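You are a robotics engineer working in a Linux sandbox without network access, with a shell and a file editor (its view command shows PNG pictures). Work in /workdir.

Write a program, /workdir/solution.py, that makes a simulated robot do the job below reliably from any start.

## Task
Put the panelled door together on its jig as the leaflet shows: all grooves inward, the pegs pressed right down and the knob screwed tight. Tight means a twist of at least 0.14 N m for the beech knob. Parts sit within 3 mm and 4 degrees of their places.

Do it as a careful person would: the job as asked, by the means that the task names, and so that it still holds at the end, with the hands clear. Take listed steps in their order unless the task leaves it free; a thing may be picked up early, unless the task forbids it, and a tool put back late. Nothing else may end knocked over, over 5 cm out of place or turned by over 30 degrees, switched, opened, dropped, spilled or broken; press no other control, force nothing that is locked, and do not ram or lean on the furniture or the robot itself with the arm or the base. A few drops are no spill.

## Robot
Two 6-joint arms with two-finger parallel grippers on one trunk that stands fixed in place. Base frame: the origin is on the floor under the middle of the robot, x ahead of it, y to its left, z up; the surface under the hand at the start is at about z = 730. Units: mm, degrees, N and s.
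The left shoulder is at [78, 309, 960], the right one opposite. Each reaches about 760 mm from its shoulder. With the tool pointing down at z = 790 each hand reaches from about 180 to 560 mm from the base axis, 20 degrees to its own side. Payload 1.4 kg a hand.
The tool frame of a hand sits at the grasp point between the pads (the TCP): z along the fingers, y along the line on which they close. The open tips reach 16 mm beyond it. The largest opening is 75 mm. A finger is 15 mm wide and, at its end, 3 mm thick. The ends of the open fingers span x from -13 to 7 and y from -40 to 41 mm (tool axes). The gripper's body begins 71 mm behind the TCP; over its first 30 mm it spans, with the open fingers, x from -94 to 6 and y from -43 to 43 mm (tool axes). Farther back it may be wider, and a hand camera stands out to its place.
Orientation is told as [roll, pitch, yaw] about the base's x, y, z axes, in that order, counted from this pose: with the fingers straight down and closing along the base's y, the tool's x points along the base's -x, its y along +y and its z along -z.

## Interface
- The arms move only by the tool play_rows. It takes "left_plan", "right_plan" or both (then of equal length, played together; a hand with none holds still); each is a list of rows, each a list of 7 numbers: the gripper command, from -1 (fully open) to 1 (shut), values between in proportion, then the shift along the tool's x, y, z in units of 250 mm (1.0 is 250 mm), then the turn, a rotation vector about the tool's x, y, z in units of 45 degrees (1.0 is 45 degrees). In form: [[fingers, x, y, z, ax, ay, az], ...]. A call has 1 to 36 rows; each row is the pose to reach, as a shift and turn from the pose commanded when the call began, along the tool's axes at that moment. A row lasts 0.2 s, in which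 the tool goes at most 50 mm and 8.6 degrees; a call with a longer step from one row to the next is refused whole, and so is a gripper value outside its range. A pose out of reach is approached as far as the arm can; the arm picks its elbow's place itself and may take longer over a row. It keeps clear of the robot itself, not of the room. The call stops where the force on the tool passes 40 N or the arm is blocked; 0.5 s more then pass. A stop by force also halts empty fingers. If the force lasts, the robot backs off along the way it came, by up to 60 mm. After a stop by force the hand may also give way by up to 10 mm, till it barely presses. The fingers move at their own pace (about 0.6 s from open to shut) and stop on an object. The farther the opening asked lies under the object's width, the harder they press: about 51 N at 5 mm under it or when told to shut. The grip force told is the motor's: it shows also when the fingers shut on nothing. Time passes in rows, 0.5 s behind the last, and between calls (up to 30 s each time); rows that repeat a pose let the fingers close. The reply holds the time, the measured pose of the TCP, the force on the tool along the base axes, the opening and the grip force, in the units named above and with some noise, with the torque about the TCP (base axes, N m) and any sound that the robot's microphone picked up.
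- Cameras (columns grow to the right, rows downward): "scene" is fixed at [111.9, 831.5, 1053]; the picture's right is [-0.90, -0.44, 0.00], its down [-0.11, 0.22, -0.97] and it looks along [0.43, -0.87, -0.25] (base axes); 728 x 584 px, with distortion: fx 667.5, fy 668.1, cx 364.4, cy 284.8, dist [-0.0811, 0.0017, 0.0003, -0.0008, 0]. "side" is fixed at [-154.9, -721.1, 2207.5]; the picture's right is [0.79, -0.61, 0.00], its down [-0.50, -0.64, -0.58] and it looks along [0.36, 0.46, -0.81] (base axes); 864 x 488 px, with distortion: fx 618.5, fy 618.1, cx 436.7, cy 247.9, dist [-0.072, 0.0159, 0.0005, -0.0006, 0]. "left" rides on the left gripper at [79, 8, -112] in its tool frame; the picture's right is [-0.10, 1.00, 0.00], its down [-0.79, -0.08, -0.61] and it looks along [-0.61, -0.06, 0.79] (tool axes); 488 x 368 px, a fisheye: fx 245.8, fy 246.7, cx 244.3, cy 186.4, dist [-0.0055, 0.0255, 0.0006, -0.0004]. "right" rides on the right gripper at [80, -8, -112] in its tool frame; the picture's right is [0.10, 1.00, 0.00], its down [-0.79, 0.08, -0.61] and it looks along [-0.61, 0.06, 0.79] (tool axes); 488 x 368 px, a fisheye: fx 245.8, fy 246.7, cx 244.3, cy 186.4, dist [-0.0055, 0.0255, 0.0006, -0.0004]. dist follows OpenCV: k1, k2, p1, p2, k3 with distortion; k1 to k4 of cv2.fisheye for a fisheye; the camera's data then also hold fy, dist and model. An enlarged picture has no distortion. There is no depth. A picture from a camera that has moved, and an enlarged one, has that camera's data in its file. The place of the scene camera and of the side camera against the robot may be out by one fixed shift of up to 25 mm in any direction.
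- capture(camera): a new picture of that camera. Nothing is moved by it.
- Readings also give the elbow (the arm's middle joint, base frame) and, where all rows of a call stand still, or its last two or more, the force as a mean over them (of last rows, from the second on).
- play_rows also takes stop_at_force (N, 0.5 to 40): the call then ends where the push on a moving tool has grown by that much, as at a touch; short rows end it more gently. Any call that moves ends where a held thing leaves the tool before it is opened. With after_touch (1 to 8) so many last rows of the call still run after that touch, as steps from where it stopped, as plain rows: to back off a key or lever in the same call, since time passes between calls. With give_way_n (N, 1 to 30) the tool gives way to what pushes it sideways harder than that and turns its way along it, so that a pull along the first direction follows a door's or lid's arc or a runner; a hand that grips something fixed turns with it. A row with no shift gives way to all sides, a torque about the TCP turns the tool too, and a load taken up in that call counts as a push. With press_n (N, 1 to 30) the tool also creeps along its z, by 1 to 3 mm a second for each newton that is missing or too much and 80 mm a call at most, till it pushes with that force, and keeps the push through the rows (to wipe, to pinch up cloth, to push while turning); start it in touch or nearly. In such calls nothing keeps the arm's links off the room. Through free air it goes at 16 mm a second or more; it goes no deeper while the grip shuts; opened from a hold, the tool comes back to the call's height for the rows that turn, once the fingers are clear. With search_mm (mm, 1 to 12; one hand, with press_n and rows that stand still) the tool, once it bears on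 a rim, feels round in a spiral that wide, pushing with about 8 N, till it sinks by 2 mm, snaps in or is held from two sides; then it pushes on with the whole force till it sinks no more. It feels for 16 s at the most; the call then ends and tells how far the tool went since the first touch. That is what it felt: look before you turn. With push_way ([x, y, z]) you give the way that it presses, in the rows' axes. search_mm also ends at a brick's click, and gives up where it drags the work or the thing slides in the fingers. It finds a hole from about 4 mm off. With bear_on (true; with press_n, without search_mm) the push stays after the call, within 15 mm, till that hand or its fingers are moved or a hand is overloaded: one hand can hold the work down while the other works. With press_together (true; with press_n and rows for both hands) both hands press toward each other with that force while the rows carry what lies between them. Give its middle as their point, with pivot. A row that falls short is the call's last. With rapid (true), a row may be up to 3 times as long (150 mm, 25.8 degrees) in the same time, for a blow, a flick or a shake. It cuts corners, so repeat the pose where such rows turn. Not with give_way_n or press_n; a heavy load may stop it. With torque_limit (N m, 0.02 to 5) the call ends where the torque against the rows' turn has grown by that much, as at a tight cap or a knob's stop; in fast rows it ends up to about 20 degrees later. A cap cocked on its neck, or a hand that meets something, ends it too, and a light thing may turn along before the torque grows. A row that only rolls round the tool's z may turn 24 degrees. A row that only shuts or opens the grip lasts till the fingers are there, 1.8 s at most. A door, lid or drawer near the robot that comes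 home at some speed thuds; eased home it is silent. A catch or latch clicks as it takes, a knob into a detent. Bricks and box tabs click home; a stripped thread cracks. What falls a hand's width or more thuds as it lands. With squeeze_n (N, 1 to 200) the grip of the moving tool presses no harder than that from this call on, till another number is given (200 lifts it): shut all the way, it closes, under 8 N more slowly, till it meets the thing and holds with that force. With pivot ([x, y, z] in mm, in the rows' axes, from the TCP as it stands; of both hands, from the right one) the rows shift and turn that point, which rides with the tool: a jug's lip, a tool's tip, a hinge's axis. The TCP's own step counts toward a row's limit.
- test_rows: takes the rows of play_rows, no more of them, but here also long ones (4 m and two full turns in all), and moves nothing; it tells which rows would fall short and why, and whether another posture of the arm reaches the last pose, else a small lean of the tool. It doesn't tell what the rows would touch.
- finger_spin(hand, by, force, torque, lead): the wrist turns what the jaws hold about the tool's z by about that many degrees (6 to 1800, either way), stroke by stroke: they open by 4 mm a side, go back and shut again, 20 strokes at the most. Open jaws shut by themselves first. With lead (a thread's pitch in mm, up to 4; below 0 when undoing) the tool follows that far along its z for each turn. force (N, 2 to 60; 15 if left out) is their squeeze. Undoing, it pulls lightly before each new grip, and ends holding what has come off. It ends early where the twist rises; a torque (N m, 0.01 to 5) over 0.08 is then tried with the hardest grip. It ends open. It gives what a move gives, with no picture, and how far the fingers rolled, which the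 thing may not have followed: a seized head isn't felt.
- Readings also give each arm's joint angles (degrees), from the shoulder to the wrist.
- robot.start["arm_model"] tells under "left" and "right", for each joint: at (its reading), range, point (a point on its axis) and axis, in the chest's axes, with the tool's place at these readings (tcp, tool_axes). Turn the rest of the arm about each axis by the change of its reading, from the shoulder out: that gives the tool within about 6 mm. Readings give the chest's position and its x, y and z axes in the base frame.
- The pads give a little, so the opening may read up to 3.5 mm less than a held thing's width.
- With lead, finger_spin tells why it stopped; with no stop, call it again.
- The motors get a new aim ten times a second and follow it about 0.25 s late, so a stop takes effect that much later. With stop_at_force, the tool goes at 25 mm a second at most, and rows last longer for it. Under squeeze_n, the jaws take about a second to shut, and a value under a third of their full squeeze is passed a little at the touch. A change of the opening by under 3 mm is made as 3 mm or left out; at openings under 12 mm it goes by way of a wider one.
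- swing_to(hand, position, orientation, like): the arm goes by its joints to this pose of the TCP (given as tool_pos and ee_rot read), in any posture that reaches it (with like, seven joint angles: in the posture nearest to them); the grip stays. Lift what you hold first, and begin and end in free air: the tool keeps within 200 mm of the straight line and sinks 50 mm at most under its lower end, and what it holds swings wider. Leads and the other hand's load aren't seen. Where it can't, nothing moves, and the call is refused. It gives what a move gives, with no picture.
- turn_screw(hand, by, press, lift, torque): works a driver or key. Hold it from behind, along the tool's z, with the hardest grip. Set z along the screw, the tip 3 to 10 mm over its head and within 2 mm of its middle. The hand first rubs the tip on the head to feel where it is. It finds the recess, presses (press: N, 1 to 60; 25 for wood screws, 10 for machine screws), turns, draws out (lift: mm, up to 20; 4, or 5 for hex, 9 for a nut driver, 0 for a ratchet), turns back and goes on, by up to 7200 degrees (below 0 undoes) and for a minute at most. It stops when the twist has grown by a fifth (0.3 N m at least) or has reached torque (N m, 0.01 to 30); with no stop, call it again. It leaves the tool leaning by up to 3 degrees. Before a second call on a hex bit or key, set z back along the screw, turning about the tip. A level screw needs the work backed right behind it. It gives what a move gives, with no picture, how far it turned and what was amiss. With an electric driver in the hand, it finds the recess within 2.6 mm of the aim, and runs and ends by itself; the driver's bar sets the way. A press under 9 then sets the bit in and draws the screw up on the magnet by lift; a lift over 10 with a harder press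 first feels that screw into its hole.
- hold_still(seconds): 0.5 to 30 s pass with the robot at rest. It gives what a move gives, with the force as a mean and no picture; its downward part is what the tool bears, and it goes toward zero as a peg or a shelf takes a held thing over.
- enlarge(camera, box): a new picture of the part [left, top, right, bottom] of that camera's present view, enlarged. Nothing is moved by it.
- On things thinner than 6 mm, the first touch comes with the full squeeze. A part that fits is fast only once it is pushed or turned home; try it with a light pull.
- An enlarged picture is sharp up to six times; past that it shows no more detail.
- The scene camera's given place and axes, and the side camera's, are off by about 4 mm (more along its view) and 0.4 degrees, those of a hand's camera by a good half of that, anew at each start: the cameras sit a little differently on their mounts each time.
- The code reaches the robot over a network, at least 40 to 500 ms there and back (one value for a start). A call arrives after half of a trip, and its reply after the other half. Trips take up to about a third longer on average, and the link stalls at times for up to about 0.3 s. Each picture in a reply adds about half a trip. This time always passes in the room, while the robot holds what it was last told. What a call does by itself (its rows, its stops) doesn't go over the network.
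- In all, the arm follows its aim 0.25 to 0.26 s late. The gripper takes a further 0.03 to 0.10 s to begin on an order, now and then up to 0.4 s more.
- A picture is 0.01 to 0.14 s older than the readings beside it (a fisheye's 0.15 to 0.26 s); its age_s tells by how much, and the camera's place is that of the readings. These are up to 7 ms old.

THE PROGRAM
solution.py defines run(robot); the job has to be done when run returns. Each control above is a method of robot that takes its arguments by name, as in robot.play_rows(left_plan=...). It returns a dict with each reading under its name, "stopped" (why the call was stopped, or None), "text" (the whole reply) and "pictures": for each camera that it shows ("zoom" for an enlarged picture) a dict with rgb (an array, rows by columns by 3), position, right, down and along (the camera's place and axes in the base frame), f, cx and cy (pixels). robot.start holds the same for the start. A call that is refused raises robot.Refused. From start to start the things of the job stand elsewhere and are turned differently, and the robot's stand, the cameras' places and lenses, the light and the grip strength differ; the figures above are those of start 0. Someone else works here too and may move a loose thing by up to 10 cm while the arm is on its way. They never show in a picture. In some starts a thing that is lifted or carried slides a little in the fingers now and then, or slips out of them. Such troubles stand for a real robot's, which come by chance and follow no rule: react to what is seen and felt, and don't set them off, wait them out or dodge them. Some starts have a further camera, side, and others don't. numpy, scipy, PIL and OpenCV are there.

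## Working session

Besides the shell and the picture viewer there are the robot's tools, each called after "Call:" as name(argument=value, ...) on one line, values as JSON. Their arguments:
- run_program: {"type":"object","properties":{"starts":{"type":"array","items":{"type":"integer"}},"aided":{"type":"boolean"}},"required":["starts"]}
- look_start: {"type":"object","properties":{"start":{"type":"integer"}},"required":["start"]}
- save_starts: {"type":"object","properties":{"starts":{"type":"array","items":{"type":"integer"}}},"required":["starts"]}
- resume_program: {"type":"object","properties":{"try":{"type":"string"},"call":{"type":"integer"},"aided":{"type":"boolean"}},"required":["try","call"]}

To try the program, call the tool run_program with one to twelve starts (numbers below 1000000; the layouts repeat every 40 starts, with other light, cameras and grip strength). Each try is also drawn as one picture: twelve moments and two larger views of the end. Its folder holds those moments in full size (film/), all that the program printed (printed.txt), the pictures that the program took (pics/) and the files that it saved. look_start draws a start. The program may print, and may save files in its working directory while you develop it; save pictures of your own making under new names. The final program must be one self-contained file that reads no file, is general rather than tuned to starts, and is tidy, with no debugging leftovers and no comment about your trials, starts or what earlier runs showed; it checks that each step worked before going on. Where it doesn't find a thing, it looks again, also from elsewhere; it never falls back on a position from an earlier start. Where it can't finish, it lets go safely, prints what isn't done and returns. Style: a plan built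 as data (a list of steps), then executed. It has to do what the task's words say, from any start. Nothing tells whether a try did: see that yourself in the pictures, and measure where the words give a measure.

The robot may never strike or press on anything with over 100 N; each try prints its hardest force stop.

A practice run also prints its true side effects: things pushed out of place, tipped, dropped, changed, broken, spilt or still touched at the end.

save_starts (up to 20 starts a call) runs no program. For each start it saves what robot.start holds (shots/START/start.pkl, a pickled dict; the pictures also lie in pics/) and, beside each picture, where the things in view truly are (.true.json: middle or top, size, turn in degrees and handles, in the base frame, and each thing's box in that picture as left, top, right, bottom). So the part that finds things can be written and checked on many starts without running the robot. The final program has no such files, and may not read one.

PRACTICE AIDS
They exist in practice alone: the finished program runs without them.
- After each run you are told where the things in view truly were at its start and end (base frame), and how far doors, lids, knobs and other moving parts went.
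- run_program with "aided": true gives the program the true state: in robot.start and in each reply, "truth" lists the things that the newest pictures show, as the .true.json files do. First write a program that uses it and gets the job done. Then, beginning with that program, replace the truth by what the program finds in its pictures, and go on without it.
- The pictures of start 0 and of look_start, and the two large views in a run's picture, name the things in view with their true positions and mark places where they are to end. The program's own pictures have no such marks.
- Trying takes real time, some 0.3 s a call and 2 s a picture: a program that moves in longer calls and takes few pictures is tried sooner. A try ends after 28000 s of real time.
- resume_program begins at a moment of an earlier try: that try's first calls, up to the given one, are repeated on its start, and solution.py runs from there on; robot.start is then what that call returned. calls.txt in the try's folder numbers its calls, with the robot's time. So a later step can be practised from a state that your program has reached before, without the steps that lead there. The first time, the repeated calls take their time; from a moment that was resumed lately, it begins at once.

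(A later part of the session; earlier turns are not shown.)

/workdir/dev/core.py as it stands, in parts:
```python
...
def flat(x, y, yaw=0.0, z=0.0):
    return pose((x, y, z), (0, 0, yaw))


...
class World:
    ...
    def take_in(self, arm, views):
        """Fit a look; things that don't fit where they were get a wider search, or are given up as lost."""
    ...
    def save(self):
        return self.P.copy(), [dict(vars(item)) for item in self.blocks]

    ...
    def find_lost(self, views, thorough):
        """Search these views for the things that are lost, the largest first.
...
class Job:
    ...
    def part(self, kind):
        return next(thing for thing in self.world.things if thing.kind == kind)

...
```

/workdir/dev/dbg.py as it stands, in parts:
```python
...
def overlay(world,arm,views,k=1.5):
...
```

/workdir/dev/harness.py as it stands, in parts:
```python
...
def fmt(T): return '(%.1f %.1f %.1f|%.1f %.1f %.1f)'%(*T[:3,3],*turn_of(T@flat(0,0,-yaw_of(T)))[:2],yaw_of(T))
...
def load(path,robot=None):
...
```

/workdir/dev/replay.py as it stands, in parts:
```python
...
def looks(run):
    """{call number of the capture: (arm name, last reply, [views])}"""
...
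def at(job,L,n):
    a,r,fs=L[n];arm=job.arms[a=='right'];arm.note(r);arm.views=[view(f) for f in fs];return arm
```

```bash
cd /workdir; cat dev/src/1_geometry.py dev/src/3_vision.py
```

```text
"""Assemble the panelled door on its jig.

All places are told in the frame of the jig board: origin in the middle of its top, x toward the
fence, z up; units are mm, degrees and N. The hand cameras fit models of the parts to the edges in
their pictures. One Kalman filter keeps the parts' poses and the arms' errors together, so every
look also calibrates the arm that took it. PLAN, at the end, lists the leaflet's steps.
"""
import contextlib
import itertools
import math

import cv2
import numpy as np
from scipy.optimize import linprog

# ------------------------------------------------------------------ geometry and kinematics

RAD = math.pi / 180
TOOL_DOWN = np.diag([-1.0, 1.0, -1.0, 1.0])
JOINT_LIMITS = np.array([[-148, 173], [-88, 118], [2, 175], [-88, 88], [2, 178], [-118, 118]], float)
JOINT_HOME = np.array([0, 0, 90, 90, 90, 0], float)


def pose(place=(0, 0, 0), turn=(0, 0, 0)):
    """The 4 x 4 pose with this place and rotation vector."""
    T = np.eye(4)
    T[:3, :3] = cv2.Rodrigues(np.asarray(turn, float) * RAD)[0]
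    T[:3, 3] = place
    return T


def flat(x, y, yaw=0.0, z=0.0):
    return pose((x, y, z), (0, 0, yaw))


def inv(T):
    out = np.eye(4)
    out[:3, :3] = T[:3, :3].T
    out[:3, 3] = -T[:3, :3].T @ T[:3, 3]
    return out


def apply(T, points):
    return np.asarray(points, float) @ T[:3, :3].T + T[:3, 3]


def moved(T, x=0.0, y=0.0, z=0.0):
    out = T.copy()
    out[:3, 3] += (x, y, z)
    return out


def turn_of(T):
    return cv2.Rodrigues(np.ascontiguousarray(T[:3, :3]))[0].ravel() / RAD


def yaw_of(T):
    return math.atan2(T[1, 0] - T[0, 1], T[0, 0] + T[1, 1]) / RAD


def tilt_of(T):
    return math.acos(np.clip(T[2, 2], -1, 1)) / RAD


def wrap(angle, period=360.0):
    return (angle + period / 2) % period - period / 2


def unit(v):
    return v / (np.linalg.norm(v, axis=-1, keepdims=True) + 1e-12)


def blend(A, B, count):
    """Poses on the straight way from A (left out) to B."""
    turn = turn_of(inv(A) @ B)
    out = []
    for s in np.arange(1, count + 1) / count:
        T = A @ pose(turn=turn * s)
        T[:3, 3] = A[:3, 3] + s * (B[:3, 3] - A[:3, 3])
        out.append(T)
    return out


def adjoint(T):
    """Maps a small motion of frame T in its own axes (mm, degrees) to a twist about the origin."""
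    R = T[:3, :3]
    out = np.zeros((6, 6))
    out[:3, :3] = R
    out[:3, 3:] = np.cross(T[:3, 3], R.T).T * RAD
    out[3:, 3:] = R * RAD
    return out


def from_reading(place, angles):
    roll, pitch, yaw = angles
    return flat(place[0], place[1], yaw, place[2]) @ pose(turn=(0, pitch, 0)) @ pose(turn=(roll, 0, 0)) @ TOOL_DOWN


def to_reading(T):
    R = T @ TOOL_DOWN
    angles = math.atan2(R[2, 1], R[2, 2]), -math.asin(R[2, 0]), math.atan2(R[1, 0], R[0, 0])
    return T[:3, 3].tolist(), [a / RAD for a in angles]


def chain(side, q):
    """Tool pose, joint points and joint axes of an arm (side 1 is the left one) in the base frame."""
    points = np.array([[60, 0, 960], [80, 0, 960], [80, 0, 1224], [325, 0, 1284], [325, 0, 1210], [325, 0, 1210]], float)
    axes = np.array([[0, 0, -side], [0, 1, 0], [0, 1, 0], [0, 1, 0], [side, 0, 0], [0, 0, side]], float)
    T = pose((0, 300 * side, 0))
    for i in range(6):
        step = pose(turn=axes[i] * (q[i] - JOINT_HOME[i]))
        step[:3, 3] = points[i] - step[:3, :3] @ points[i]
        points[i], axes[i] = apply(T, points[i]), T[:3, :3] @ axes[i]
        T = T @ step
    return T @ moved(TOOL_DOWN, 281, 0, 1043.7), points, axes


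def forward(side, q):
    return chain(side, q)[0]


def inverse(side, T):
    """Joint angles for a tool pose in the base frame, or None beyond the arm's length."""
    x, z = T[:3, 0], T[:3, 2]
    wrist = T[:3, 3] - 166.3 * z - 44 * x - (60, 300 * side, 960)
    swing = math.atan2(wrist[1], wrist[0])
    out = np.array([math.cos(swing), math.sin(swing), 0])
    across = np.array([-out[1], out[0], 0])
    lean, pitch = math.asin(max(-1, min(1, z @ across))), math.atan2(-(z @ out), -z[2])
    r, h = math.hypot(wrist[0], wrist[1]) + 74 * math.sin(pitch) - 20, wrist[2] + 74 * math.cos(pitch)
    upper, fore = 264, math.hypot(245, 60)
    cosine = (r * r + h * h - upper ** 2 - fore ** 2) / (2 * upper * fore)
    if abs(cosine) > 1:
        return None
    bend = math.acos(cosine)
    shoulder = math.atan2(r, h) - math.atan2(fore * math.sin(bend), upper + fore * math.cos(bend))
    elbow = bend + math.atan2(60, 245)
    x0 = -out * math.cos(pitch) + (0, 0, math.sin(pitch))
    y0 = (across - z * math.sin(lean)) / math.cos(lean)
    roll = math.atan2(x @ y0, x @ x0)
    return np.array([-side * swing, shoulder, elbow, pitch - shoulder - elbow + math.pi,
                     math.pi / 2 + side * lean, -side * roll]) / RAD


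# ------------------------------------------------------------------ pictures

class View:
    """One picture with its lens, and the part of it that the hand's own gripper leaves free."""

    def __init__(self, picture):
        self.rgb = picture["rgb"]
        self.size = np.array(self.rgb.shape[1::-1])
        self.f = np.array([picture["f"], picture.get("fy", picture["f"])])
        self.centre = np.array([picture["cx"], picture["cy"]])
        self.fisheye = picture.get("model") == "fisheye"
        self.dist = np.array(picture.get("dist", [0, 0, 0, 0]), float)
        u, _, v = np.linalg.svd(np.array([picture["right"], picture["down"], picture["along"]], float).T)
        self.given = pose(picture["position"])
        self.given[:3, :3] = u @ v
        self.wood = self.rgb.astype(np.float32) @ np.float32([0.9, 0.3, -0.45])
        self.free = np.ones(self.rgb.shape[:2], np.uint8)
        self.camera, self.contrast = self.given, 20.0

    def bend(self, angle):
        a2, k = angle * angle, self.dist
        return 1 + a2 * (k[0] + a2 * (k[1] + a2 * (k[2] + a2 * k[3])))

    def project(self, points):
        if self.fisheye:
            r = np.hypot(points[:, 0], points[:, 1]) + 1e-9
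            angle = np.arctan2(r, points[:, 2])
            scale = angle * self.bend(angle) / r
        else:
            scale = 1 / np.maximum(points[:, 2], 1.0)
            scale *= 1 + self.dist[0] * np.minimum((points[:, :2] ** 2).sum(1) * scale ** 2, 1.5)
        return points[:, :2] * scale[:, None] * self.f + self.centre

    def rays(self, pixels):
        u = (pixels - self.centre) / self.f
        if not self.fisheye:
            return unit(np.c_[u, np.ones(len(u))])
        angle = r = np.hypot(*u.T) + 1e-9
        for _ in range(5):
            angle = r / self.bend(angle)
        return np.c_[u * (np.sin(angle) / r)[:, None], np.cos(angle)]

    def shows(self, points, margin=4, masked=True):
        """Pixels of points in the camera's frame, and which of them are in sight."""
        px = self.project(points)
        ok = (points[:, 2] > 0.42 * np.linalg.norm(points, axis=1)) & ((px > margin) & (px < self.size - 1 - margin)).all(1)
        if masked:
            ok[ok] = self.free[px[ok, 1].round().astype(int), px[ok, 0].round().astype(int)] > 0
        return px, ok

    def hide_gripper(self, mount, gap):
        slabs = [np.r_[a, b] for sign in (-1, 1) for c in [finger_corners(gap, sign)] for a, b in zip(c, c[1:])]
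        slabs += [np.array(list(itertools.product((-94, 8), (y, y + 23), (-59, -100)))) for y in (-46, -23, 0, 23)]
        for corners in slabs:
            hull = cv2.convexHull(self.project(apply(inv(mount), corners)).clip(-5000, 5000).round().astype(np.int32))
            cv2.fillConvexPoly(self.free, hull, 0)
        self.free = cv2.erode(self.free, np.ones((3, 3), np.uint8), iterations=int(2 + self.f[0] / 130))

    def sample(self, image, pixels):
        p = pixels.astype(np.float32)
        return cv2.remap(image, p[..., 0], p[..., 1], cv2.INTER_CUBIC, borderMode=cv2.BORDER_REPLICATE)

    def edge_profiles(self, pixels, normals, reach):
        """Steps along each normal, and by how many percent the picture gets lighter across each step."""
        steps = np.arange(-reach - 1.25, reach + 1.3, 0.5)
        along = np.c_[normals[:, 1], -normals[:, 0]]
        line = pixels[:, None] + steps[:, None] * normals[:, None]
        level = sum(self.sample(self.wood, line + k * along[:, None]) for k in (-1.3, 0, 1.3)) / 3
        return (steps[3:] + steps[:-3]) / 2, (level[:, 3:] - level[:, :-3]) * 100 / (level.mean(1, keepdims=True).clip(0) + 15)


def plan_map(views, grid, screens, board=None):
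    """The pictures laid on a level grid of points: 1 where it is light, -1 where dark, 0 where unseen.

    Where the board's points are given, light means lighter than the board nearby, which holds in a shadow too.
    """
    total, weight = np.zeros(grid.shape[:2], np.float32), np.full(grid.shape[:2], 1e-9, np.float32)
    for view in views:
        local = apply(inv(view.camera), grid.reshape(-1, 3))
        px, ok = view.shows(local)
        steep = (view.camera[2, 3] - grid[0, 0, 2]) / np.linalg.norm(local, axis=1)
        ok &= steep > (0 if board is None else 0.7)
        ok[ok] = cast(screens, view.camera[:3, 3], unit(local[ok]) @ view.camera[:3, :3].T)[2] < 0
        if ok.sum() > 500:
            seen = ok.reshape(total.shape)
            level = np.maximum(view.sample(view.wood, px.clip(-1e4, 1e4).reshape(*total.shape, 2)), 0) + 5
            if board is None:
                dark, light = np.percentile(level[seen], (8, 95))
                signed = 4 * (level - dark) / max(light - dark, 0.6 * dark) - 2
            else:
                ground = np.where(seen, cv2.blur(level, (3, 3)), np.float32(999)) * board
                signed = (np.log(level / (cv2.morphologyEx(ground, cv2.MORPH_OPEN, np.ones((35, 35))) + 1)) - 0.5) / 0.25 * board
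            w = seen * steep.reshape(total.shape) ** 10
            total += w * signed.clip(-1, 1)
            weight += w
    return total / weight


def level_grid(xs, ys, z, step):
    x, y = np.meshgrid(np.arange(*xs, step), np.arange(*ys, step), indexing="ij")
    return np.dstack([x, y, np.full(x.shape, float(z))])


def footprint(shape, T, grid, grow=0.0):
    """Which grid points lie under the shape at pose T."""
    p = apply(inv(T), grid.reshape(-1, 3))[:, None, :2]
    inside = (p > shape.boxes[:, :2, 0] - grow) & (p < shape.boxes[:, :2, 1] + grow)
    return inside.all(2).any(1).reshape(grid.shape[:2])


def best_match(image, grid, radius, yaws, zones):
    """The score and pose at which a pattern fits the plan map best.

    zones(patch, T) gives, for the pattern at pose T, pairs of a sign (1 for light) and the patch's points in that zone.
    """
    step = grid[1, 0, 0] - grid[0, 0, 0]
    half = step * math.ceil(radius / step)
    patch = level_grid((-half, half + 1), (-half, half + 1), 0, step)
    found = []
    for yaw in yaws:
        pattern = zones(patch, flat(0, 0, yaw))
        kernel = sum(sign * zone / zone.sum() for sign, zone in pattern) / len(pattern)
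        score = cv2.filter2D(image, -1, kernel.astype(np.float32), borderType=cv2.BORDER_CONSTANT)
        i, j = np.unravel_index(score.argmax(), score.shape)
        found.append((score[i, j], flat(*grid[i, j, :2], yaw)))
    return max(found, key=lambda match: match[0])


def board_zones(patch, T):
    """Light table beside the board, dark between its ends, the light stile and fence, the dark work area."""
    x, y, _ = apply(inv(T), patch).transpose(2, 0, 1)
    y = np.abs(y)
    return [(1, (np.abs(x) < 150) & (y > 405) & (y < 445)), (-1, (np.abs(x) < 170) & (y > 330) & (y < 398)),
            (1, (x > 178) & (x < 210) & (y < 400)), (1, (x > 50) & (x < 100) & (y < 170)),
            (-1, (x > -170) & (x < 45) & (y < 170)), (-1, (x > 0) & (x < 45) & (y < 170)),
            (-1, (x > 40) & (x < 170) & (y > 176) & (y < 205))]


def likely_places(shape, image, grid):
    """The poses at which the plan map best shows a light footprint of this shape within a dark rim."""
    def zones(patch, T):
        return [(1, footprint(shape, T, patch)), (-1, footprint(shape, T, patch, 10) & ~footprint(shape, T, patch, 2))]

    untried = np.ones(image.shape, bool)
    for _ in range(3):
        score, T = best_match(image * untried, grid, shape.length / 2 + 20, [0] if shape.round else range(0, 180, 5), zones)
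        if score > 0.3:
            untried &= ~footprint(shape, T, grid)
            yield T


def box_hits(boxes, origin, ways):
    """For each ray and box the distance to it (inf for a miss) and the axis of the face that is hit."""
    t = (boxes - origin[:, None]) / np.where(np.abs(ways) < 1e-9, 1e-9, ways)[:, None, :, None]
    near, far = np.minimum(t[..., 0], t[..., 1]), np.maximum(t[..., 0], t[..., 1]).min(2)
    enter = near.max(2)
    return np.where((enter < far) & (enter > 0), enter, np.inf), near.argmax(2)


def cast(things, origin, ways, skip=None):
    """Distance, tone and index of what each ray meets first; beyond the board lies the light table.

    With skip, that thing is left out and the holes count too: this gives the background of its outline.
    """
    depth, tone, which = np.full(len(ways), np.inf), np.full(len(ways), TOP), np.full(len(ways), -1)
    for k, thing in enumerate(things):
        if k == skip:
            continue
        back = inv(thing.pose())
        start, local = apply(back, origin), ways @ back[:3, :3].T
        i = np.nonzero(box_hits(thing.shape.bounds[None], start, local)[0][:, 0] < depth)[0]
        reach, axis = box_hits(thing.shape.boxes, start, local[i])
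        box, row = reach.argmin(1), np.arange(len(i))
        nearer = reach[row, box] < depth[i]
        i, box, row = i[nearer], box[nearer], row[nearer]
        depth[i], which[i] = reach[row, box], k
        tone[i] = thing.shape.tones[box, (axis[row, box] == 2).astype(int)]
        for *middle, radius in thing.shape.holes if skip is not None else ():
            tone[i[np.linalg.norm(start + local[i] * depth[i, None] - middle, axis=1) < radius + 1.5]] = UNSURE
    return depth, tone, which


class Edges:
    """Edge points of one body in one view, with picture normals that point from dark to light.

    Sharp points lie right against the dark; the others have a side face of unknown brightness beside them.
    """

    def __init__(self, view, body, points, normals, sharp):
        self.view, self.body, self.points, self.normals, self.sharp = view, body, points, normals, sharp
        self.found = self.strength = None

    def linearise(self):
        """Pixels, their change along the normals for a twist of the body, and pixels per mm."""
        world = apply(self.body.pose(), self.points)
        local = apply(inv(self.view.camera), world)
        px = self.view.project(local)
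        slope = np.stack([((self.view.project(local + 0.01 * axis) - px) * self.normals).sum(1) / 0.01
                          for axis in self.view.camera[:3, :3]], 1)
        return px, np.c_[slope, np.cross(world, slope)], np.linalg.norm(slope, axis=1)

    def search(self, reach):
        px = self.view.project(apply(inv(self.view.camera) @ self.body.pose(), self.points))
        steps, rise = self.view.edge_profiles(px, self.normals, reach)
        k = (rise * np.exp(-0.4 * (steps / reach) ** 2))[:, 1:-1].argmax(1) + 1
        before, peak, after = (rise[np.arange(len(k)), k + d] for d in (-1, 0, 1))
        offset = 0.25 * (before - after) / np.minimum(before - 2 * peak + after, -1e-6)
        self.found = (px * self.normals).sum(1) + steps[k] + offset.clip(-0.5, 0.5)
        self.strength = np.where(np.abs(offset) < 0.5, peak, 0)


def picture_normals(view, local, ways):
    along = unit(view.project(local + 0.1 * ways) - view.project(local))
    return np.c_[-along[:, 1], along[:, 0]]


def seen_at(view, things, pixels, skip=None):
    return cast(things, view.camera[:3, 3], view.rays(pixels) @ view.camera[:3, :3].T, skip)[:2]


def box_edges(view, things, wanted):
    """The edges of the wanted things where the camera should see a light top against something darker."""
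    pieces = []
    for k, thing in enumerate(things):
        if thing in wanted and not thing.shape.round:
            T = inv(view.camera) @ thing.pose()
            local = apply(T, thing.shape.edges)
            px, ok = view.shows(local)
            normals = picture_normals(view, local[ok], thing.shape.edge_ways[ok] @ T[:3, :3].T)
            pieces.append((np.full(ok.sum(), k), thing.shape.edges[ok], np.linalg.norm(local[ok], axis=1), normals, px[ok]))
    if not pieces:
        return []
    owner, points, distance, normals, px = map(np.concatenate, zip(*pieces))
    (depth0, tone0), (depth1, tone1) = (seen_at(view, things, px + offset * normals) for offset in (-0.04, 0.04))
    on_edge = np.minimum(np.abs(depth0 - distance), np.abs(depth1 - distance)) < 1.2
    dark, light = np.minimum(tone0, tone1), np.maximum(tone0, tone1)
    normals *= np.sign(tone1 - tone0)[:, None]
    i = np.nonzero(on_edge & (dark >= 0) & (dark < TOP) & (light == TOP))[0]
    below, above = (seen_at(view, things, px[i] + offset * normals[i])[1] for offset in (-2.5, 2.5))
    sharp = np.zeros(len(owner), bool)
    sharp[i] = (below == DARK) & (dark[i] == DARK)
    i = i[(above == TOP) & (below != TOP)]
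    return [Edges(view, things[k], points[j], normals[j], sharp[j]) for k in np.unique(owner[i]) for j in [i[owner[i] == k]]]


def marked_edges(view, things, body, points, ways, outward, tone, skip=None, masked=True):
    """Outline points of something of this tone that show against the opposite tone."""
    T = inv(view.camera) @ body.pose()
    local = apply(T, points)
    px, ok = view.shows(local, masked=masked)
    normals = picture_normals(view, local, ways @ T[:3, :3].T)
    normals *= np.sign(((view.project(local + 0.1 * outward @ T[:3, :3].T) - px) * normals).sum(1))[:, None]
    for offset in (0.3, 3.0):
        depth, behind = seen_at(view, things, px + offset * normals, skip)
        ok &= (behind == TOP - tone) & (depth > np.linalg.norm(local, axis=1) - 1.5 * offset - 1)
    return [Edges(view, body, points[ok], normals[ok] * (1 if tone == DARK else -1), ok[ok])] if ok.any() else []


def round_outline(shape, eye):
    """Points, directions and outward normals of the outline of a turned part seen from eye."""
    axis = unit(np.array([0, 0, shape.height / 2]) - eye)
    a = unit(np.cross(axis, (0.6, 0.8, 0.01)))
    rays = shape.skin - eye
    plane = np.c_[rays @ a, rays @ np.cross(axis, a)] / (rays @ axis)[:, None]
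    loop = shape.skin[cv2.convexHull((plane * 1000).astype(np.float32), returnPoints=False).ravel()]
    ways = np.roll(loop, -1, 0) - loop
    run = np.r_[0, np.cumsum(np.linalg.norm(ways, axis=1))]
    at = np.arange(0, run[-1], 2.0)
    k = np.searchsorted(run, at, "right") - 1
    at, k = (v[(loop[k, 2] > shape.waist) == (loop[k, 2] + ways[k, 2] > shape.waist)] for v in (at, k))
    points = loop[k] + unit(ways[k]) * (at - run[k])[:, None]
    outward = unit(np.cross(ways[k], points - eye))
    return points, unit(ways[k]), outward * np.sign((outward * (points - loop.mean(0))).sum(1))[:, None]


def expected_edges(view, things, wanted):
    edges = box_edges(view, things, wanted)
    for k, thing in enumerate(things):
        if thing in wanted and thing.shape.round:
            outline = round_outline(thing.shape, apply(inv(thing.pose()), view.camera[:3, 3]))
            lit = (outline[2][:, 2] < 0.1) | (thing.hand is None) | (thing.shape.tone == DARK)    # the hand shades the top
            edges += marked_edges(view, things, thing, *(v[lit] for v in outline), thing.shape.tone, skip=k)
        elif thing in wanted and thing.shape.holes:
            points = np.concatenate([ring(r, z, 16, x, y) for x, y, z, r in thing.shape.holes])
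            outward = np.tile(ring(1, 0), (len(thing.shape.holes), 1))
            edges += marked_edges(view, things, thing, points, np.cross((0, 0, 1), outward), outward, DARK)
    return edges


def finger_edges(view, things, hand):
    points, ways, outward = [], [], []
    for sign, (line, out) in itertools.product((-1, 1), zip(FINGER_OUTLINES, (-1, 1))):
        ends = np.array(line, float) * (1, sign, 1)
        points.append(np.linspace(*ends, 8))
        ways.append(np.tile(unit(ends[1] - ends[0]), (8, 1)))
        outward.append(np.tile((0, sign * out, 0), (8, 1)))
    return marked_edges(view, things, hand, *map(np.concatenate, (points, ways, outward)), DARK, masked=False)
```

```bash
cd /workdir; cat dev/replay.py; echo ------; cat /tmp/t10.py; echo ------; cat /tmp/t11.py; echo ------; cat /tmp/r1.py; echo -----; cat dev/ed.py; cat dev/build.sh; ls runs | tail -15
```

```text
"""Offline: views and readings of a logged run."""
import glob,os,json,pickle
from harness import *
from PIL import Image
def looks(run):
    """{call number of the capture: (arm name, last reply, [views])}"""
    log=pickle.load(open(f'/workdir/runs/{run}/log.pkl','rb'))
    fs=sorted([f for f in glob.glob(f'/workdir/runs/{run}/pics/*.json') if not os.path.basename(f).startswith('000') and not f.endswith('true.json')],key=lambda f:int(os.path.basename(f).split('_')[0]))
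    caps=[];last=None
    for n,k,kw,r in log:
        if 'left_tool_pos' in r: last=r
        if k in('capture','enlarge'): caps.append((n,k,kw['camera'],last))
    out={}
    for f,(n,k,a,r) in zip(fs[len(fs)-len(caps):],caps):
        if k=='capture': cur=out[n]=(a,r,[f])
        else: cur[2].append(f)
    return out
def view(f):
    j=json.load(open(f));j['rgb']=np.array(Image.open(f[:-5]+'.png').convert('RGB'));return View(j)
def at(job,L,n):
    a,r,fs=L[n];arm=job.arms[a=='right'];arm.note(r);arm.views=[view(f) for f in fs];return arm
------
import sys;sys.path.insert(0,'/tmp')
from t9 import *
def run(bx,by,seed):
    job=make(bx,by);rng=np.random.default_rng(seed);line=f'{bx},{by} s{seed}:'
    for a in job.arms: a.errors[0]=rng.normal(size=6)*[.7,.7,.7,2,2,2];q=inverse(a.side,moved(TOOL_DOWN,400,300*a.side,850));a.root.T=moved(a.root.T,*(forward(a.side,q)-forward(a.side,q+a.errors[0]))[:3,3])
    for kind,st,goal in S:
        c=[t for t in job.world.things if t.kind==kind and t.goal is None]
        if 'panel' in kind:
            gs,th=Grasp.options(job.arms,c[0]),job.arms[0].obstacles(c[0])
            T=cheapest([(lean / 2 + min(g.work_cost([T, st[1]], th)[0] for g in gs), T) for lean in (0, 4, 8, 12) for T in [tipped(st[0], lean)]])[1];st=[T,st[1]]
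            if tilt_of(T)>1: line+=f' tip{tilt_of(T):.0f}'
        plans=[plan_grasp(job.arms,t,st) for t in c];i=int(np.argmin([p[0] for p in plans]));p=plans[i];t=c[i];out=''
        for n in range(3):
            if p[1] is None: out+='NONE';break
            g=p[1];pc=g.pick_cost(g.arm.obstacles(t))
            if pc[2] or abs(g.tilt)>24: out+=f'l{pc[2]:.0f}t{g.tilt}'
            if p[2] is None: break
            t.T=p[2];out+='v';p=plan_grasp(job.arms,t,st)
        t.T=t.goal=goal
        if out: line+=f" {''.join(w[0] for w in kind.split())}:{out}"
    try: c,g,f,sw,fi=plan_spin(job.arms,t);line+=f' spin {g.arm.name[0]} {f} {sw} firm@{fi-15}'
    except Trouble: line+=' NOSPIN'
    print(line,flush=True)
if __name__=='__main__':
  for a in sys.argv[1:]:
    for seed in range(1,3): run(*map(int,a.split(',')),seed)
------
import sys;sys.path.insert(0,'/workdir/dev')
from replay import *
import core
for run,b in (('040_start85',(335,-45)),('040_start61',(335,105)),('040_start43',(385,-45)),('038_start42',(485,105))):
    class R: start={'pictures':{}}
    L=looks(run);log=pickle.load(open(f'/workdir/runs/{run}/log.pkl','rb'))
    job=load(f'/workdir/runs/{run}/snap_0.pkl')
    R.start=dict(job.arms[0].reply);R.start['pictures']={}
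    for f in glob.glob(f'/workdir/runs/{run}/pics/000_*.json'):
        if 'true' in f: continue
        j=json.load(open(f));j['rgb']=np.array(Image.open(f[:-5]+'.png').convert('RGB'));R.start['pictures'][os.path.basename(f)[4:-5]]=j
    log0=log[0][3]
    for a in ('left','right'):
        P=R.start['pictures'][a]
    job=Job(R);t=time.time();job.find_jig();out=[inv(job.world.base.T)[:3,3]-(*b,750)]
    for n in sorted(L)[:4]:
        arm=at(job,L,n);T=arm.pose();job.world.take_in(arm,arm.views);job.world.find_lost(arm.views);out.append(inv(job.world.base.T)[:3,3]-(*b,750))
    print(run,*np.round(out,1),[t.kind for t in job.world.things if t.lost])
------
import sys;sys.path.insert(0,'/workdir/dev')
from replay import *
run=sys.argv[1];n0=int(sys.argv[2]);n1=int(sys.argv[3])
job=load(f'/workdir/runs/{run}/snap_{n0}.pkl');L=looks(run);W=job.world;s=job.part('knob stile')
for n in sorted(L):
    if n0<n<=n1:
        arm=at(job,L,n);job.stir(0.7);f=W.take_in(arm,arm.views)
        ey=[]
        for e in W.edges:
            if e.body is s:
                px,J,pm=e.linearise();m=np.abs(J[:,1])>2*np.abs(J[:,0])
                ey+= [tuple(p.round().astype(int)) for p in e.points[m]]
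        print(n,'%.0f'%yaw_of(arm.pose()@TOOL_DOWN),fmt(s.T),np.sqrt(np.diag(W.P)[s.index[:2]]).round(1),len(ey),[tuple(map(int,p)) for p in ey[::4]][:4])
-----
def sub(f,*pairs):
    p='/workdir/dev/src/'+f;import glob;p=glob.glob(p+'*')[0];s=open(p).read()
    for a,b in zip(pairs[::2],pairs[1::2]):
        assert s.count(a)==1,(s.count(a),a)
        s=s.replace(a,b)
    open(p,'w').write(s)
def between(f,a,b,new):
    import glob;p=glob.glob('/workdir/dev/src/'+f+'*')[0];s=open(p).read();assert s.count(a)==1,(s.count(a),a);i=s.index(a);j=s.index(b,i+len(a)) if b else len(s);open(p,'w').write(s[:i]+new+s[j:])
#!/bin/sh
cd /workdir/dev; cat src/[0-9]*.py > core.py
040_start61
040_start64
040_start85
041_start101
041_start104
041_start125
041_start46
041_start47
041_start49
041_start50
041_start51
041_start52
041_start56
041_start60
041_start82
```

```bash
cd /workdir; cat /tmp/t9.py; echo; sed -n 1,60p runs/041_start46/trace.txt | cut -c1-220; ls runs/041_start46 runs/041_start104 | tr '\n' ' '
```

```text
import sys,time;sys.path.insert(0,'/workdir/dev')
from core import *
import pickle,dbg
np.set_printoptions(precision=1,suppress=True,linewidth=170)
class R: start=pickle.load(open(f'/workdir/shots/0/start.pkl','rb'))
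def make(bx,by):
    job=Job(R);W=job.world;W.base.T=inv(flat(bx,by,0,750))
    W.things=W.things[:3]
    for k,x,y,yaw in dbg.LAYOUT:
        if k!="hinge stile": W.add_thing(k,flat(x,y,yaw),1)
    for x,y in PEG_RACK: W.add_thing('peg',flat(x,y,0,2),1)
    return job
S=[('middle rail',[flat(-43,26),flat(-11,26)],flat(-12,26)),('end rail',[flat(-43,-140),flat(-11,-140)],flat(-12,-140)),('end rail',[flat(-43,140,180),flat(-11,140,180)],flat(-12,140,180))]
for k,x0,x1,x2 in (('panel',-105,10,26.5),('muntin',-92,-27,-12),('panel',-105,-67,-50.5)):
    S+=[(f'{n} {k}',[flat(x0,y,90),flat(x1,y,90)],flat(x2,y,90)) for n,y in (('short',82),('long',-56))]
S+=[('knob stile',[flat(-124,0,90),flat(-93,0,90)],flat(-93,0,90))]
S+=[('peg',[flat(x,y,0,22),flat(x,y,0,5)],flat(x,y,0,0)) for x,y in ((-90,138),(66,138),(-90,-138),(66,-138))]
S+=[('knob',[flat(-93,26,0,34),flat(-93,26,0,20)],flat(-93,26,0,20))]
if __name__=='__main__':
  for a in sys.argv[1:]:
    bx,by=map(int,a.split(','));job=make(bx,by);print('==',bx,by)
    for kind,st,goal in S:
        t0=time.time();out=''
        c=[t for t in job.world.things if t.kind==kind and t.goal is None]
        plans=[plan_grasp(job.arms,t,st) for t in c];i=int(np.argmin([p[0] for p in plans]));p=plans[i];t=c[i]
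        for n in range(3):
            if p[1] is None: out+=' NONE';break
            g=p[1];pc=g.pick_cost(g.arm.obstacles(t));out+=f' [{p[0]:.1f} {g.arm.name[0]} yaw{yaw_of(g.tool(pc[1])@TOOL_DOWN):.0f} off{g.offset:.0f} tilt{g.tilt} lean{pc[2]:.0f}]'
            if p[2] is None: break
            t.T=p[2];out+=f' via {t.T[:2,3]}{yaw_of(t.T):.0f}';p=plan_grasp(job.arms,t,st)
        t.T=t.goal=goal;print(f'{kind:12s} {time.time()-t0:.1f}s',out)

[0 0s] ===== 0 finding the jig
[0 0s] DONE 0 finding the jig (from 0) 
[0 0s] ===== 1 finding the parts
[5 14s]  look l (5.6 304.0 213.1|-0.2 -0.3 89.8) corr [-1.5 -2.   0.7]   [-0.1  0.   0. ] 75.0
[7 37s]  look l (8.8 139.1 207.6|-9.9 0.1 90.1) corr [-0.   1.2 -0.8]   [ 0.3 -0.3 -0.3] 75.0
[10 64s]  look r (10.3 -139.8 207.3|10.0 -0.0 -90.1) corr [ 0.9 -0.8 -0.6]   [ 0.3  0.3 -0.2] 75.0
[13 84s]  look r (-5.4 -298.3 210.9|0.2 0.0 89.8) corr [ 0.9  1.3 -0.2]   [-0.7  1.   0. ] 75.0
[13 84s] DONE 1 finding the parts (from 0) 
[13 84s] ===== 2 middle rail
[13 84s] > pick middle rail left off0 tilt0
[17 100s]  look l (62.7 292.9 48.2|-0.7 0.0 0.2) corr [ 0.9  1.1 -0.2] mr:0/0.00/0.0 F(62.1 292.5 0.0|0.0 0.0 0.1) [-0.4 -0.8 -0.7] 55.9
[17 100s] < pick False
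[19 107s]  look l (3.9 306.0 212.4|-0.1 0.4 89.6) corr [-0.8 -1.1  0.4] mr:0/0.00/0.0 F(62.1 292.7 0.0|0.0 0.0 0.2) [ 0.6 -0.3  0.2] 55.9
[21 114s]  look l (5.6 138.3 208.3|-9.7 -0.2 90.4) corr [-0.2  0.6 -0.3] mr:0/0.00/0.0 F(62.1 292.7 0.0|0.0 0.0 0.2) [0.1 0.6 0.3] 55.9
[24 131s]  look r (9.5 -140.5 206.2|9.9 -0.2 -90.2) corr [ 0.1 -1.  -0.7] hs:59/0.80/0.7 mr:0/0.00/0.0 F(62.1 292.7 0.0|0.0 0.0 0.2) [ 1.7 -0.8  0.6] 75.0
[27 144s]  look r (-5.9 -299.0 210.6|0.2 -0.0 90.3) corr [0.8 0.7 0.1] mr:0/0.00/0.0 F(62.0 292.7 0.0|0.0 0.0 0.2) [-0.8 -0.3 -0.1] 75.0
[30 157s]  look l (113.1 323.1 181.1|-0.1 -0.6 -0.0) corr [-0.   0.8 -0.1] mr:0/0.00/0.0 F(62.1 292.6 0.0|0.0 0.0 0.2) [0.2 0.2 0.2] 55.9
[32 164s]  look l (-56.0 323.1 173.2|0.2 9.6 0.0) corr [ 1.8 -0.2 -0.9] mr:0/0.00/0.0 F(62.0 292.6 0.0|0.0 0.0 0.2) [ 1.  -0.5  0. ] 55.9
[34 172s]  look l (111.9 115.5 180.2|0.1 0.1 45.1) corr [-0.  -0.2 -0.2] mr:0/0.00/0.0 F(62.1 292.6 0.0|0.0 0.0 0.1) [ 0.  -0.6  1.5] 55.9
[36 178s]  look l (-57.8 102.9 173.1|0.1 9.9 0.3) corr [ 1.1 -0.2 -0.8] mr:0/0.00/0.0 F(62.1 292.6 0.0|0.0 0.0 0.1) [ 0.7 -0.5  0.2] 55.9
[39 193s]  look r (76.6 -103.1 176.0|-0.1 -11.9 0.0) corr [-1.8  0.9 -0.5] mr:0/0.00/0.0 F(62.1 292.6 0.0|0.0 0.0 0.1) [ 0.3 -0.6  0. ] 75.0
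[41 199s]  look r (-55.7 -103.2 170.6|-0.2 9.7 0.0) corr [ 1.7  0.7 -1. ] mr:0/0.00/0.0 F(62.1 292.6 0.0|0.0 0.0 0.1) [ 0.7 -0.1 -0.6] 75.0
[43 208s]  look r (113.1 -320.0 178.2|0.2 0.2 0.1) corr [ 1.   1.5 -0.6] mr:0/0.00/0.0 F(62.1 292.6 0.0|0.0 0.0 0.1) [-1.2 -0.3 -0.3] 75.0
[45 214s]  look r (-56.1 -322.5 170.7|0.2 9.7 0.1) corr [ 0.9  0.2 -0.5] mr:0/0.00/0.0 F(62.1 292.6 0.0|0.0 0.0 0.1) [-0.3  0.5 -0.1] 75.0
[45 214s] middle rail: not found: middle rail. Trying again.
[48 226s]  look l (6.5 308.9 214.6|-0.0 -0.3 90.1) corr [0.1 0.2 0.3] mr:0/0.00/0.0 F(62.1 292.6 0.0|0.0 0.0 0.1) [-1.4 -0.5 -0.1] 55.9
[50 233s]  look l (5.5 140.6 209.6|-9.9 -0.0 90.2) corr [-0.3  0.7 -0.3] mr:0/0.00/0.0 F(62.1 292.6 0.0|0.0 0.0 0.2) [-0.8 -0.5 -0.2] 55.9
[53 249s]  look r (8.1 -139.9 206.8|9.9 -0.2 -90.1) corr [ 0.1 -0.7 -0.2] mr:0/0.00/0.0 F(62.1 292.6 0.0|0.0 0.0 0.2) [-0.1  0.4 -0.6] 75.0
[56 262s]  look r (-8.2 -298.4 210.4|0.2 0.3 89.8) corr [-0.1  0.5  0.3] mr:0/0.00/0.0 F(62.1 292.6 0.0|0.0 0.0 0.2) [0.  0.2 0.5] 75.0
[59 275s]  look l (112.3 324.4 179.9|-0.2 -0.5 0.2) corr [ 0.1 -0.1 -0.1] mr:0/0.00/0.0 F(62.1 292.6 0.0|0.0 0.0 0.2) [-0.9 -1.3  0.3] 55.9
[61 281s]  look l (-57.0 324.5 174.0|0.3 9.6 -0.3) corr [ 0.9  0.  -0.6] mr:0/0.00/0.0 F(62.1 292.6 0.0|0.0 0.0 0.1) [ 0.6 -0.3 -1. ] 55.9
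[63 289s]  look l (111.1 115.3 180.2|-0.1 -0.0 44.9) corr [ 0.  -0.2 -0.1] mr:0/0.00/0.0 sm:72/0.78/0.4 F(62.1 292.6 0.0|0.0 0.0 0.1) [-1.3 -0.4 -0.5] 55.9
[65 296s]  look l (-57.5 104.4 173.2|0.2 10.0 0.4) corr [ 0.7  0.1 -0.5] mr:0/0.00/0.0 F(62.1 292.6 0.0|0.0 0.0 0.1) [-0.6 -1.2 -0.4] 55.9
[68 311s]  look r (77.8 -102.3 177.4|-0.0 -12.3 0.1) corr [-0.6  0.3  0.1] mr:0/0.00/0.0 F(62.1 292.6 0.0|0.0 0.0 0.1) [ 0.  -0.5  0.7] 75.0
[70 318s]  look r (-57.7 -104.2 170.1|-0.1 9.9 0.1) corr [ 0.9  0.2 -0.6] mr:0/0.00/0.0 k:27/0.81/0.6 F(62.1 292.6 0.0|0.0 0.0 0.1) [-0.6 -0.6  0. ] 75.0
[72 326s]  look r (112.6 -323.0 177.6|-0.1 0.0 -0.2) corr [ 0.2  0.  -0.3] mr:0/0.00/0.0 F(62.1 292.6 0.0|0.0 0.0 0.1) [-0.4  0.2  0.2] 75.0
[74 332s]  look r (-57.1 -323.7 171.3|-0.1 9.8 0.2) corr [ 0.5 -0.1 -0.3] mr:0/0.00/0.0 F(62.1 292.6 0.0|0.0 0.0 0.1) [ 0.2 -0.2 -0.2] 75.0
[74 332s] middle rail: not found: middle rail. Trying again.
[77 344s]  look l (6.2 308.5 214.0|0.1 -0.3 90.3) corr [-0.3  0.1  0.6] mr:0/0.00/0.0 F(62.1 292.6 0.0|0.0 0.0 0.1) [ 0.9 -0.8  0.5] 55.9
[79 351s]  look l (4.0 140.0 206.0|-9.7 0.5 90.2) corr [-0.5  0.3 -0.4] mr:0/0.00/0.0 F(62.1 292.6 0.0|0.0 0.0 0.1) [ 0.4  0.1 -0.4] 55.9
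[82 368s]  look r (8.2 -140.0 207.3|9.9 -0.4 -90.1) corr [-0.  -0.5 -0.2] hs:59/0.80/0.7 mr:0/0.00/0.0 F(62.1 292.6 0.0|0.0 0.0 0.1) [0.1 0.1 0.7] 75.0
[85 381s]  look r (-6.3 -299.8 210.7|-0.0 0.1 90.0) corr [-0.1  0.4  0.3] mr:0/0.00/0.0 F(62.1 292.6 0.0|0.0 0.0 0.1) [-0.4 -0.7  0. ] 75.0
[88 394s]  look l (112.6 324.9 180.8|-0.2 -0.4 0.0) corr [ 0.2 -0.1 -0. ] mr:0/0.00/0.0 F(62.1 292.6 0.0|0.0 0.0 0.1) [-0.6  0.1  0. ] 55.9
[90 401s]  look l (-57.9 323.2 174.0|0.2 9.7 -0.0) corr [ 0.8 -0.2 -0.2] mr:0/0.00/0.0 F(62.1 292.6 0.0|0.0 0.0 0.1) [ 0.3  0.3 -0.6] 55.9
[92 410s]  look l (111.5 115.1 181.1|-0.2 -0.2 45.0) corr [-0.2 -0.1 -0.2] mr:0/0.00/0.0 F(62.1 292.6 0.0|0.0 0.0 0.1) [-1.  -0.7  0.4] 55.9
[94 417s]  look l (-59.0 104.3 172.8|0.0 9.9 0.2) corr [ 0.2 -0.2 -0.4] mr:0/0.00/0.0 F(62.1 292.6 0.0|0.0 0.0 0.1) [-0.5 -0.9  0.2] 55.9
[97 432s]  look r (78.8 -101.9 177.0|-0.1 -12.2 0.1) corr [-0.2  0.   0.3] mr:0/0.00/0.0 F(62.1 292.6 0.0|0.0 0.0 0.1) [-0.1  0.4  0.4] 75.0
[99 439s]  look r (-58.0 -102.6 169.5|-0.3 10.0 0.1) corr [ 0.5 -0.4 -0.4] mr:0/0.00/0.0 F(62.1 292.6 0.0|0.0 0.0 0.1) [ 0.1  0.8 -0.4] 75.0
[101 447s]  look r (113.7 -322.6 177.7|-0.1 -0.1 -0.0) corr [-0.1 -0.4 -0.2] mr:0/0.00/0.0 F(62.1 292.6 0.0|0.0 0.0 0.1) [ 0.7 -0.5  1. ] 75.0
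[103 454s]  look r (-56.0 -322.7 168.6|0.1 9.7 0.1) corr [ 0.5  0.1 -0.2] mr:0/0.00/0.0 F(62.1 292.6 0.0|0.0 0.0 0.1) [0.  0.6 0.9] 75.0
[103 454s] TROUBLE not found: middle rail
[103 454s] SNAP 
runs/041_start104: calls.txt film film.png log.pkl look_0005.jpg look_0008.jpg look_0011.jpg look_0014.jpg look_0018.jpg look_0024.jpg look_0030.jpg look_0033.jpg look_0036.jpg look_0039.jpg look_0042.jpg look_0044.jpg look_0046.jpg look_0048.jpg look_0051.jpg look_0053.jpg look_0055.jpg look_0057.jpg look_0060.jpg look_0063.jpg look_0066.jpg look_0069.jpg look_0072.jpg look_0074.jpg look_0076.jpg look_0078.jpg look_0081.jpg look_0083.jpg look_0085.jpg look_0087.jpg pics printed.txt snap_0.pkl snap_14.pkl snap_87.pkl solution.py trace.txt  runs/041_start46: calls.txt film film.png log.pkl look_0005.jpg look_0007.jpg look_0010.jpg look_0013.jpg look_0017.jpg look_0019.jpg look_0021.jpg look_0024.jpg look_0027.jpg look_0030.jpg look_0032.jpg look_0034.jpg look_0036.jpg look_0039.jpg look_0041.jpg look_0043.jpg look_0045.jpg look_0048.jpg look_0050.jpg look_0053.jpg look_0056.jpg look_0059.jpg look_0061.jpg look_0063.jpg look_0065.jpg look_0068.jpg look_0070.jpg look_0072.jpg look_0074.jpg look_0077.jpg look_0079.jpg look_0082.jpg look_0085.jpg look_0088.jpg look_0090.jpg look_0092.jpg look_0094.jpg look_0097.jpg look_0099.jpg look_0101.jpg look_0103.jpg pics printed.txt snap_0.pkl snap_103.pkl snap_13.pkl solution.py trace.txt 
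```

```bash
cd /workdir; sed -n 1,70p runs/041_start104/trace.txt | cut -c1-220
```

```text
[0 0s] ===== 0 finding the jig
[0 0s] DONE 0 finding the jig (from 0) 
[0 0s] ===== 1 finding the parts
[5 13s]  look l (-9.4 305.2 215.9|0.4 0.1 -89.6) corr [-2.1 -1.   0.6]   [-0.9  0.1  0.4] 74.9
[8 42s]  look l (7.6 138.0 211.9|-9.4 0.1 90.2) corr [-1.8  2.5 -0.7]   [ 1.3 -0.2  0.7] 74.9
[11 69s]  look r (7.1 -137.3 210.4|9.2 -0.3 -90.2) corr [ 0.3 -2.2 -1. ]   [0.1 0.4 0.1] 74.9
[14 90s]  look r (-8.3 -268.7 209.8|-10.0 0.1 89.8) corr [-0.2  1.8  0.7] hs:46/0.74/0.0  [-0.8  0.   0.4] 74.9
[14 90s] DONE 1 finding the parts (from 0) 
[14 90s] ===== 2 middle rail
[14 90s] > pick middle rail left off-18 tilt-8
[18 108s]  look l (44.3 292.3 52.3|0.1 -8.4 -0.0) corr [-0.5  0.5  0.6] mr:98/0.98/0.6 F(62.3 292.2 0.0|0.0 0.0 -0.2) [-0.3 -0.1 -0.7] 56.2
[23 123s] < pick True
[24 123s]  look l (42.6 291.1 44.0|0.1 -7.5 -0.2) corr [-0.2 -1.3 -0.5] mr:46/0.91/0.8 L(60.7 291.3 23.8|0.2 0.7 0.0) [-0.2  0.2 -1.4] 35.6
[25 128s]   !! play_rows stopped in row 12 (left hand): the held thing left the tool; the commanded pose is now the measured one None
[26 130s] middle rail: the middle rail slipped out of the fingers. Trying again.
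[30 139s]  look l (8.5 132.4 207.7|-9.8 0.5 89.7) corr [-1.2 -0.7 -0.7] j:62/0.79/0.0 mr:0/0.00/0.0 F(14.3 123.3 0.0|0.0 0.0 0.1) [ 1.1  0.1 -0.1] 0.7
[33 152s]  look l (-8.3 304.6 215.8|-0.0 -0.2 -90.0) corr [ 0.  -1.1  0.4] j:48/0.69/0.0 hs:42/0.62/0.3 mr:0/0.00/0.0 F(14.3 123.3 0.0|0.0 0.0 0.1) [-0.5  0.3  0.1] 0.7
[36 167s]  look r (6.2 -133.8 211.5|9.9 -0.3 -89.7) corr [ 0.1 -0.8 -0.2] mr:0/0.00/0.0 F(14.3 123.3 0.0|0.0 0.0 0.1) [1.3 0.1 1.4] 74.9
[39 181s]  look r (-6.7 -269.2 210.2|-10.0 -0.1 89.9) corr [-0.   0.3  0.4] hs:49/0.88/0.0 mr:0/0.00/0.0 F(14.3 123.3 0.0|0.0 0.0 0.1) [1.9 0.  0.6] 74.9
[42 197s]  look l (33.5 101.9 170.0|0.1 -25.2 -0.1) corr [-0.8  0.5 -0.9] j:111/0.88/0.0 mr:0/0.00/0.0 F(14.3 123.3 0.0|0.0 0.0 0.1) [-0.1  0.4  0.5] 0.7
[44 203s]  look l (-92.9 102.8 178.7|0.5 0.2 -0.0) corr [ 0.1  0.8 -0.7] j:117/0.87/0.4 mr:0/0.00/0.0 F(14.3 123.3 0.0|0.0 0.0 0.1) [-0.2 -0.2 -0.2] 0.7
[46 211s]  look l (34.0 318.8 166.0|-0.3 -24.7 -0.2) corr [-0.6 -1.4  0.1] j:84/0.77/0.0 hs:73/0.86/0.4 mr:0/0.00/0.0 F(14.3 123.3 0.0|0.0 0.0 0.1) [ 0.6 -0.8  1.3] 0.7
[48 217s]  look l (-92.3 322.6 179.4|0.1 0.2 0.3) corr [0.1 1.2 0. ] j:102/0.82/0.0 hs:119/0.91/0.5 mr:0/0.00/0.0 F(14.3 123.3 0.0|0.0 0.0 0.1) [ 0.6 -0.6 -0.2] 0.7
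[51 231s]  look r (36.0 -102.0 171.5|-0.2 -25.7 0.2) corr [-0.4  0.4 -0.5] j:111/0.89/0.0 mr:0/0.00/0.0 er:63/0.59/0.2 F(14.3 123.3 0.0|0.0 0.0 0.1) [-0.3  0.5  0.1] 74.9
[53 238s]  look r (-91.5 -102.6 178.3|-0.3 0.0 0.1) corr [ 0.6  0.1 -0.1] j:150/0.94/0.4 mr:0/0.00/0.0 er:99/0.72/0.3 F(14.3 123.3 0.0|0.0 0.0 0.1) [ 1.1  0.6 -0.7] 74.9
[55 246s]  look r (33.2 -319.5 167.4|0.3 -24.7 0.2) corr [0.  1.6 0.2] mr:0/0.00/0.0 F(14.3 123.3 0.0|0.0 0.0 0.1) [-0.1 -0.8 -0.3] 74.9
[57 252s]  look r (-92.2 -321.6 181.3|-0.0 -0.1 -0.0) corr [0.6 0.5 0.2] mr:0/0.00/0.0 er:58/0.79/0.6 F(14.3 123.3 0.0|0.0 0.0 0.1) [ 0.6 -0.4  0.7] 74.9
[57 252s] middle rail: not found: middle rail. Trying again.
[60 266s]  look l (9.4 137.1 214.5|-10.0 -0.3 90.2) corr [0.7 1.3 0.1] j:61/0.79/0.0 mr:0/0.00/0.0 F(14.3 123.3 0.0|0.0 0.0 0.1) [-0.8  0.8  0.1] 0.7
[63 279s]  look l (-9.0 347.8 208.4|-11.7 0.4 -90.2) corr [ 0.3 -0.5  0.5] j:61/0.69/0.0 hs:52/0.60/0.3 mr:0/0.00/0.0 F(14.3 123.3 0.0|0.0 0.0 0.1) [-0.5  0.2  0. ] 0.7
[66 294s]  look r (5.6 -135.1 215.0|9.9 -0.5 -89.8) corr [ 0.5 -1.2  0. ] hs:59/0.76/0.7 mr:0/0.00/0.0 F(14.3 123.3 0.0|0.0 0.0 0.1) [-0.6 -0.5 -0.7] 74.9
[69 308s]  look r (-7.2 -268.5 209.0|-9.9 0.2 90.1) corr [-0.2  0.6 -0.1] mr:0/0.00/0.0 F(14.3 123.3 0.0|0.0 0.0 0.1) [ 0.2 -0.8  0.1] 74.9
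[72 324s]  look l (34.1 102.0 168.8|-0.0 -25.2 -0.1) corr [-0.2 -0.3 -0.4] j:111/0.88/0.0 mr:0/0.00/0.0 F(14.3 123.3 0.0|0.0 0.0 0.1) [-0.1  1.1  0.1] 0.7
[74 330s]  look l (-92.0 102.3 181.5|0.3 0.2 0.2) corr [ 0.4  0.4 -0.5] j:121/0.88/0.4 mr:0/0.00/0.0 F(14.3 123.3 0.0|0.0 0.0 0.1) [-2.2  1.  -0.8] 0.7
[76 338s]  look l (33.1 318.8 165.9|-0.2 -24.6 -0.1) corr [-0.4 -1.3  0. ] j:84/0.77/0.0 hs:73/0.86/0.4 mr:0/0.00/0.0 F(14.3 123.3 0.0|0.0 0.0 0.1) [0.5 0.8 0.4] 0.7
[78 345s]  look l (-92.3 322.4 179.9|0.0 0.0 0.4) corr [0.3 0.8 0.2] j:102/0.82/0.0 hs:119/0.92/0.5 mr:0/0.00/0.0 F(14.3 123.3 0.0|0.0 0.0 0.1) [ 0.3  0.3 -0.3] 0.7
[81 359s]  look r (34.7 -102.9 170.1|0.0 -25.4 0.1) corr [-0.6  0.4 -0.2] j:111/0.90/0.0 mr:0/0.00/0.0 er:65/0.58/0.2 F(14.3 123.3 0.0|0.0 0.0 0.1) [ 0.6 -0.1 -0.4] 74.9
[83 366s]  look r (-92.6 -103.4 179.8|-0.3 -0.1 0.2) corr [ 0.  -0.2 -0. ] j:150/0.93/0.4 mr:0/0.00/0.0 er:98/0.70/0.3 F(14.3 123.3 0.0|0.0 0.0 0.1) [-0.4  0.  -0.1] 74.9
[85 374s]  look r (34.1 -320.0 168.7|0.3 -25.1 0.2) corr [-0.   1.   0.2] mr:0/0.00/0.0 F(14.3 123.3 0.0|0.0 0.0 0.1) [ 0.1 -0.3  0.1] 74.9
[87 380s]  look r (-91.8 -322.8 180.9|0.1 0.2 0.2) corr [0.4 0.2 0. ] mr:0/0.00/0.0 F(14.3 123.3 0.0|0.0 0.0 0.1) [-0.6  0.3 -0.2] 74.9
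[87 380s] TROUBLE not found: middle rail
[87 380s] SNAP 
```

```bash
cd /workdir; export OMP_NUM_THREADS=1; sh dev/build.sh; cat > /tmp/t12.py <<'E'
import sys;sys.path.insert(0,'/workdir/dev')
from replay import *
import core
for run,n0,n1,trail in (('041_start46',13,17,None),('041_start104',14,26,[flat(14.3+k*4,123.3+k*14,0,40) for k in range(12)]),('041_start104',14,26,[])):
    job=load(f'/workdir/runs/{run}/snap_{n0}.pkl');L=looks(run);W=job.world;t=job.part('middle rail');t.lost=True;t.trail=trail or []
    views=[]
    for n in sorted(L):
        if n>n1 and t.lost:
            arm=at(job,L,n);W.take_in(arm,arm.views);views+=arm.views;t0=time.time()
            W.find_lost(views[-2:],len(views)>1)
            print(run,n,'LOST' if t.lost else fmt(t.T),'%.1fs'%(time.time()-t0))
            if not t.lost: dbg.save(dbg.overlay(W,arm,arm.views,1.5),f'/tmp/aw_{run}_{len(trail or [])}.jpg')
        if n>60: break
E
python3 /tmp/t12.py
```

```text
041_start46 19 LOST 2.2s
041_start46 21 (88.7 278.0 0.0|0.0 0.0 0.4) 2.2s
041_start104 30 LOST 2.1s
041_start104 33 (33.8 176.2 7.6|-20.6 -3.2 6.1) 2.9s
041_start104 30 LOST 2.1s
041_start104 33 (33.8 176.2 7.6|-20.6 -3.2 6.1) 2.1s
```

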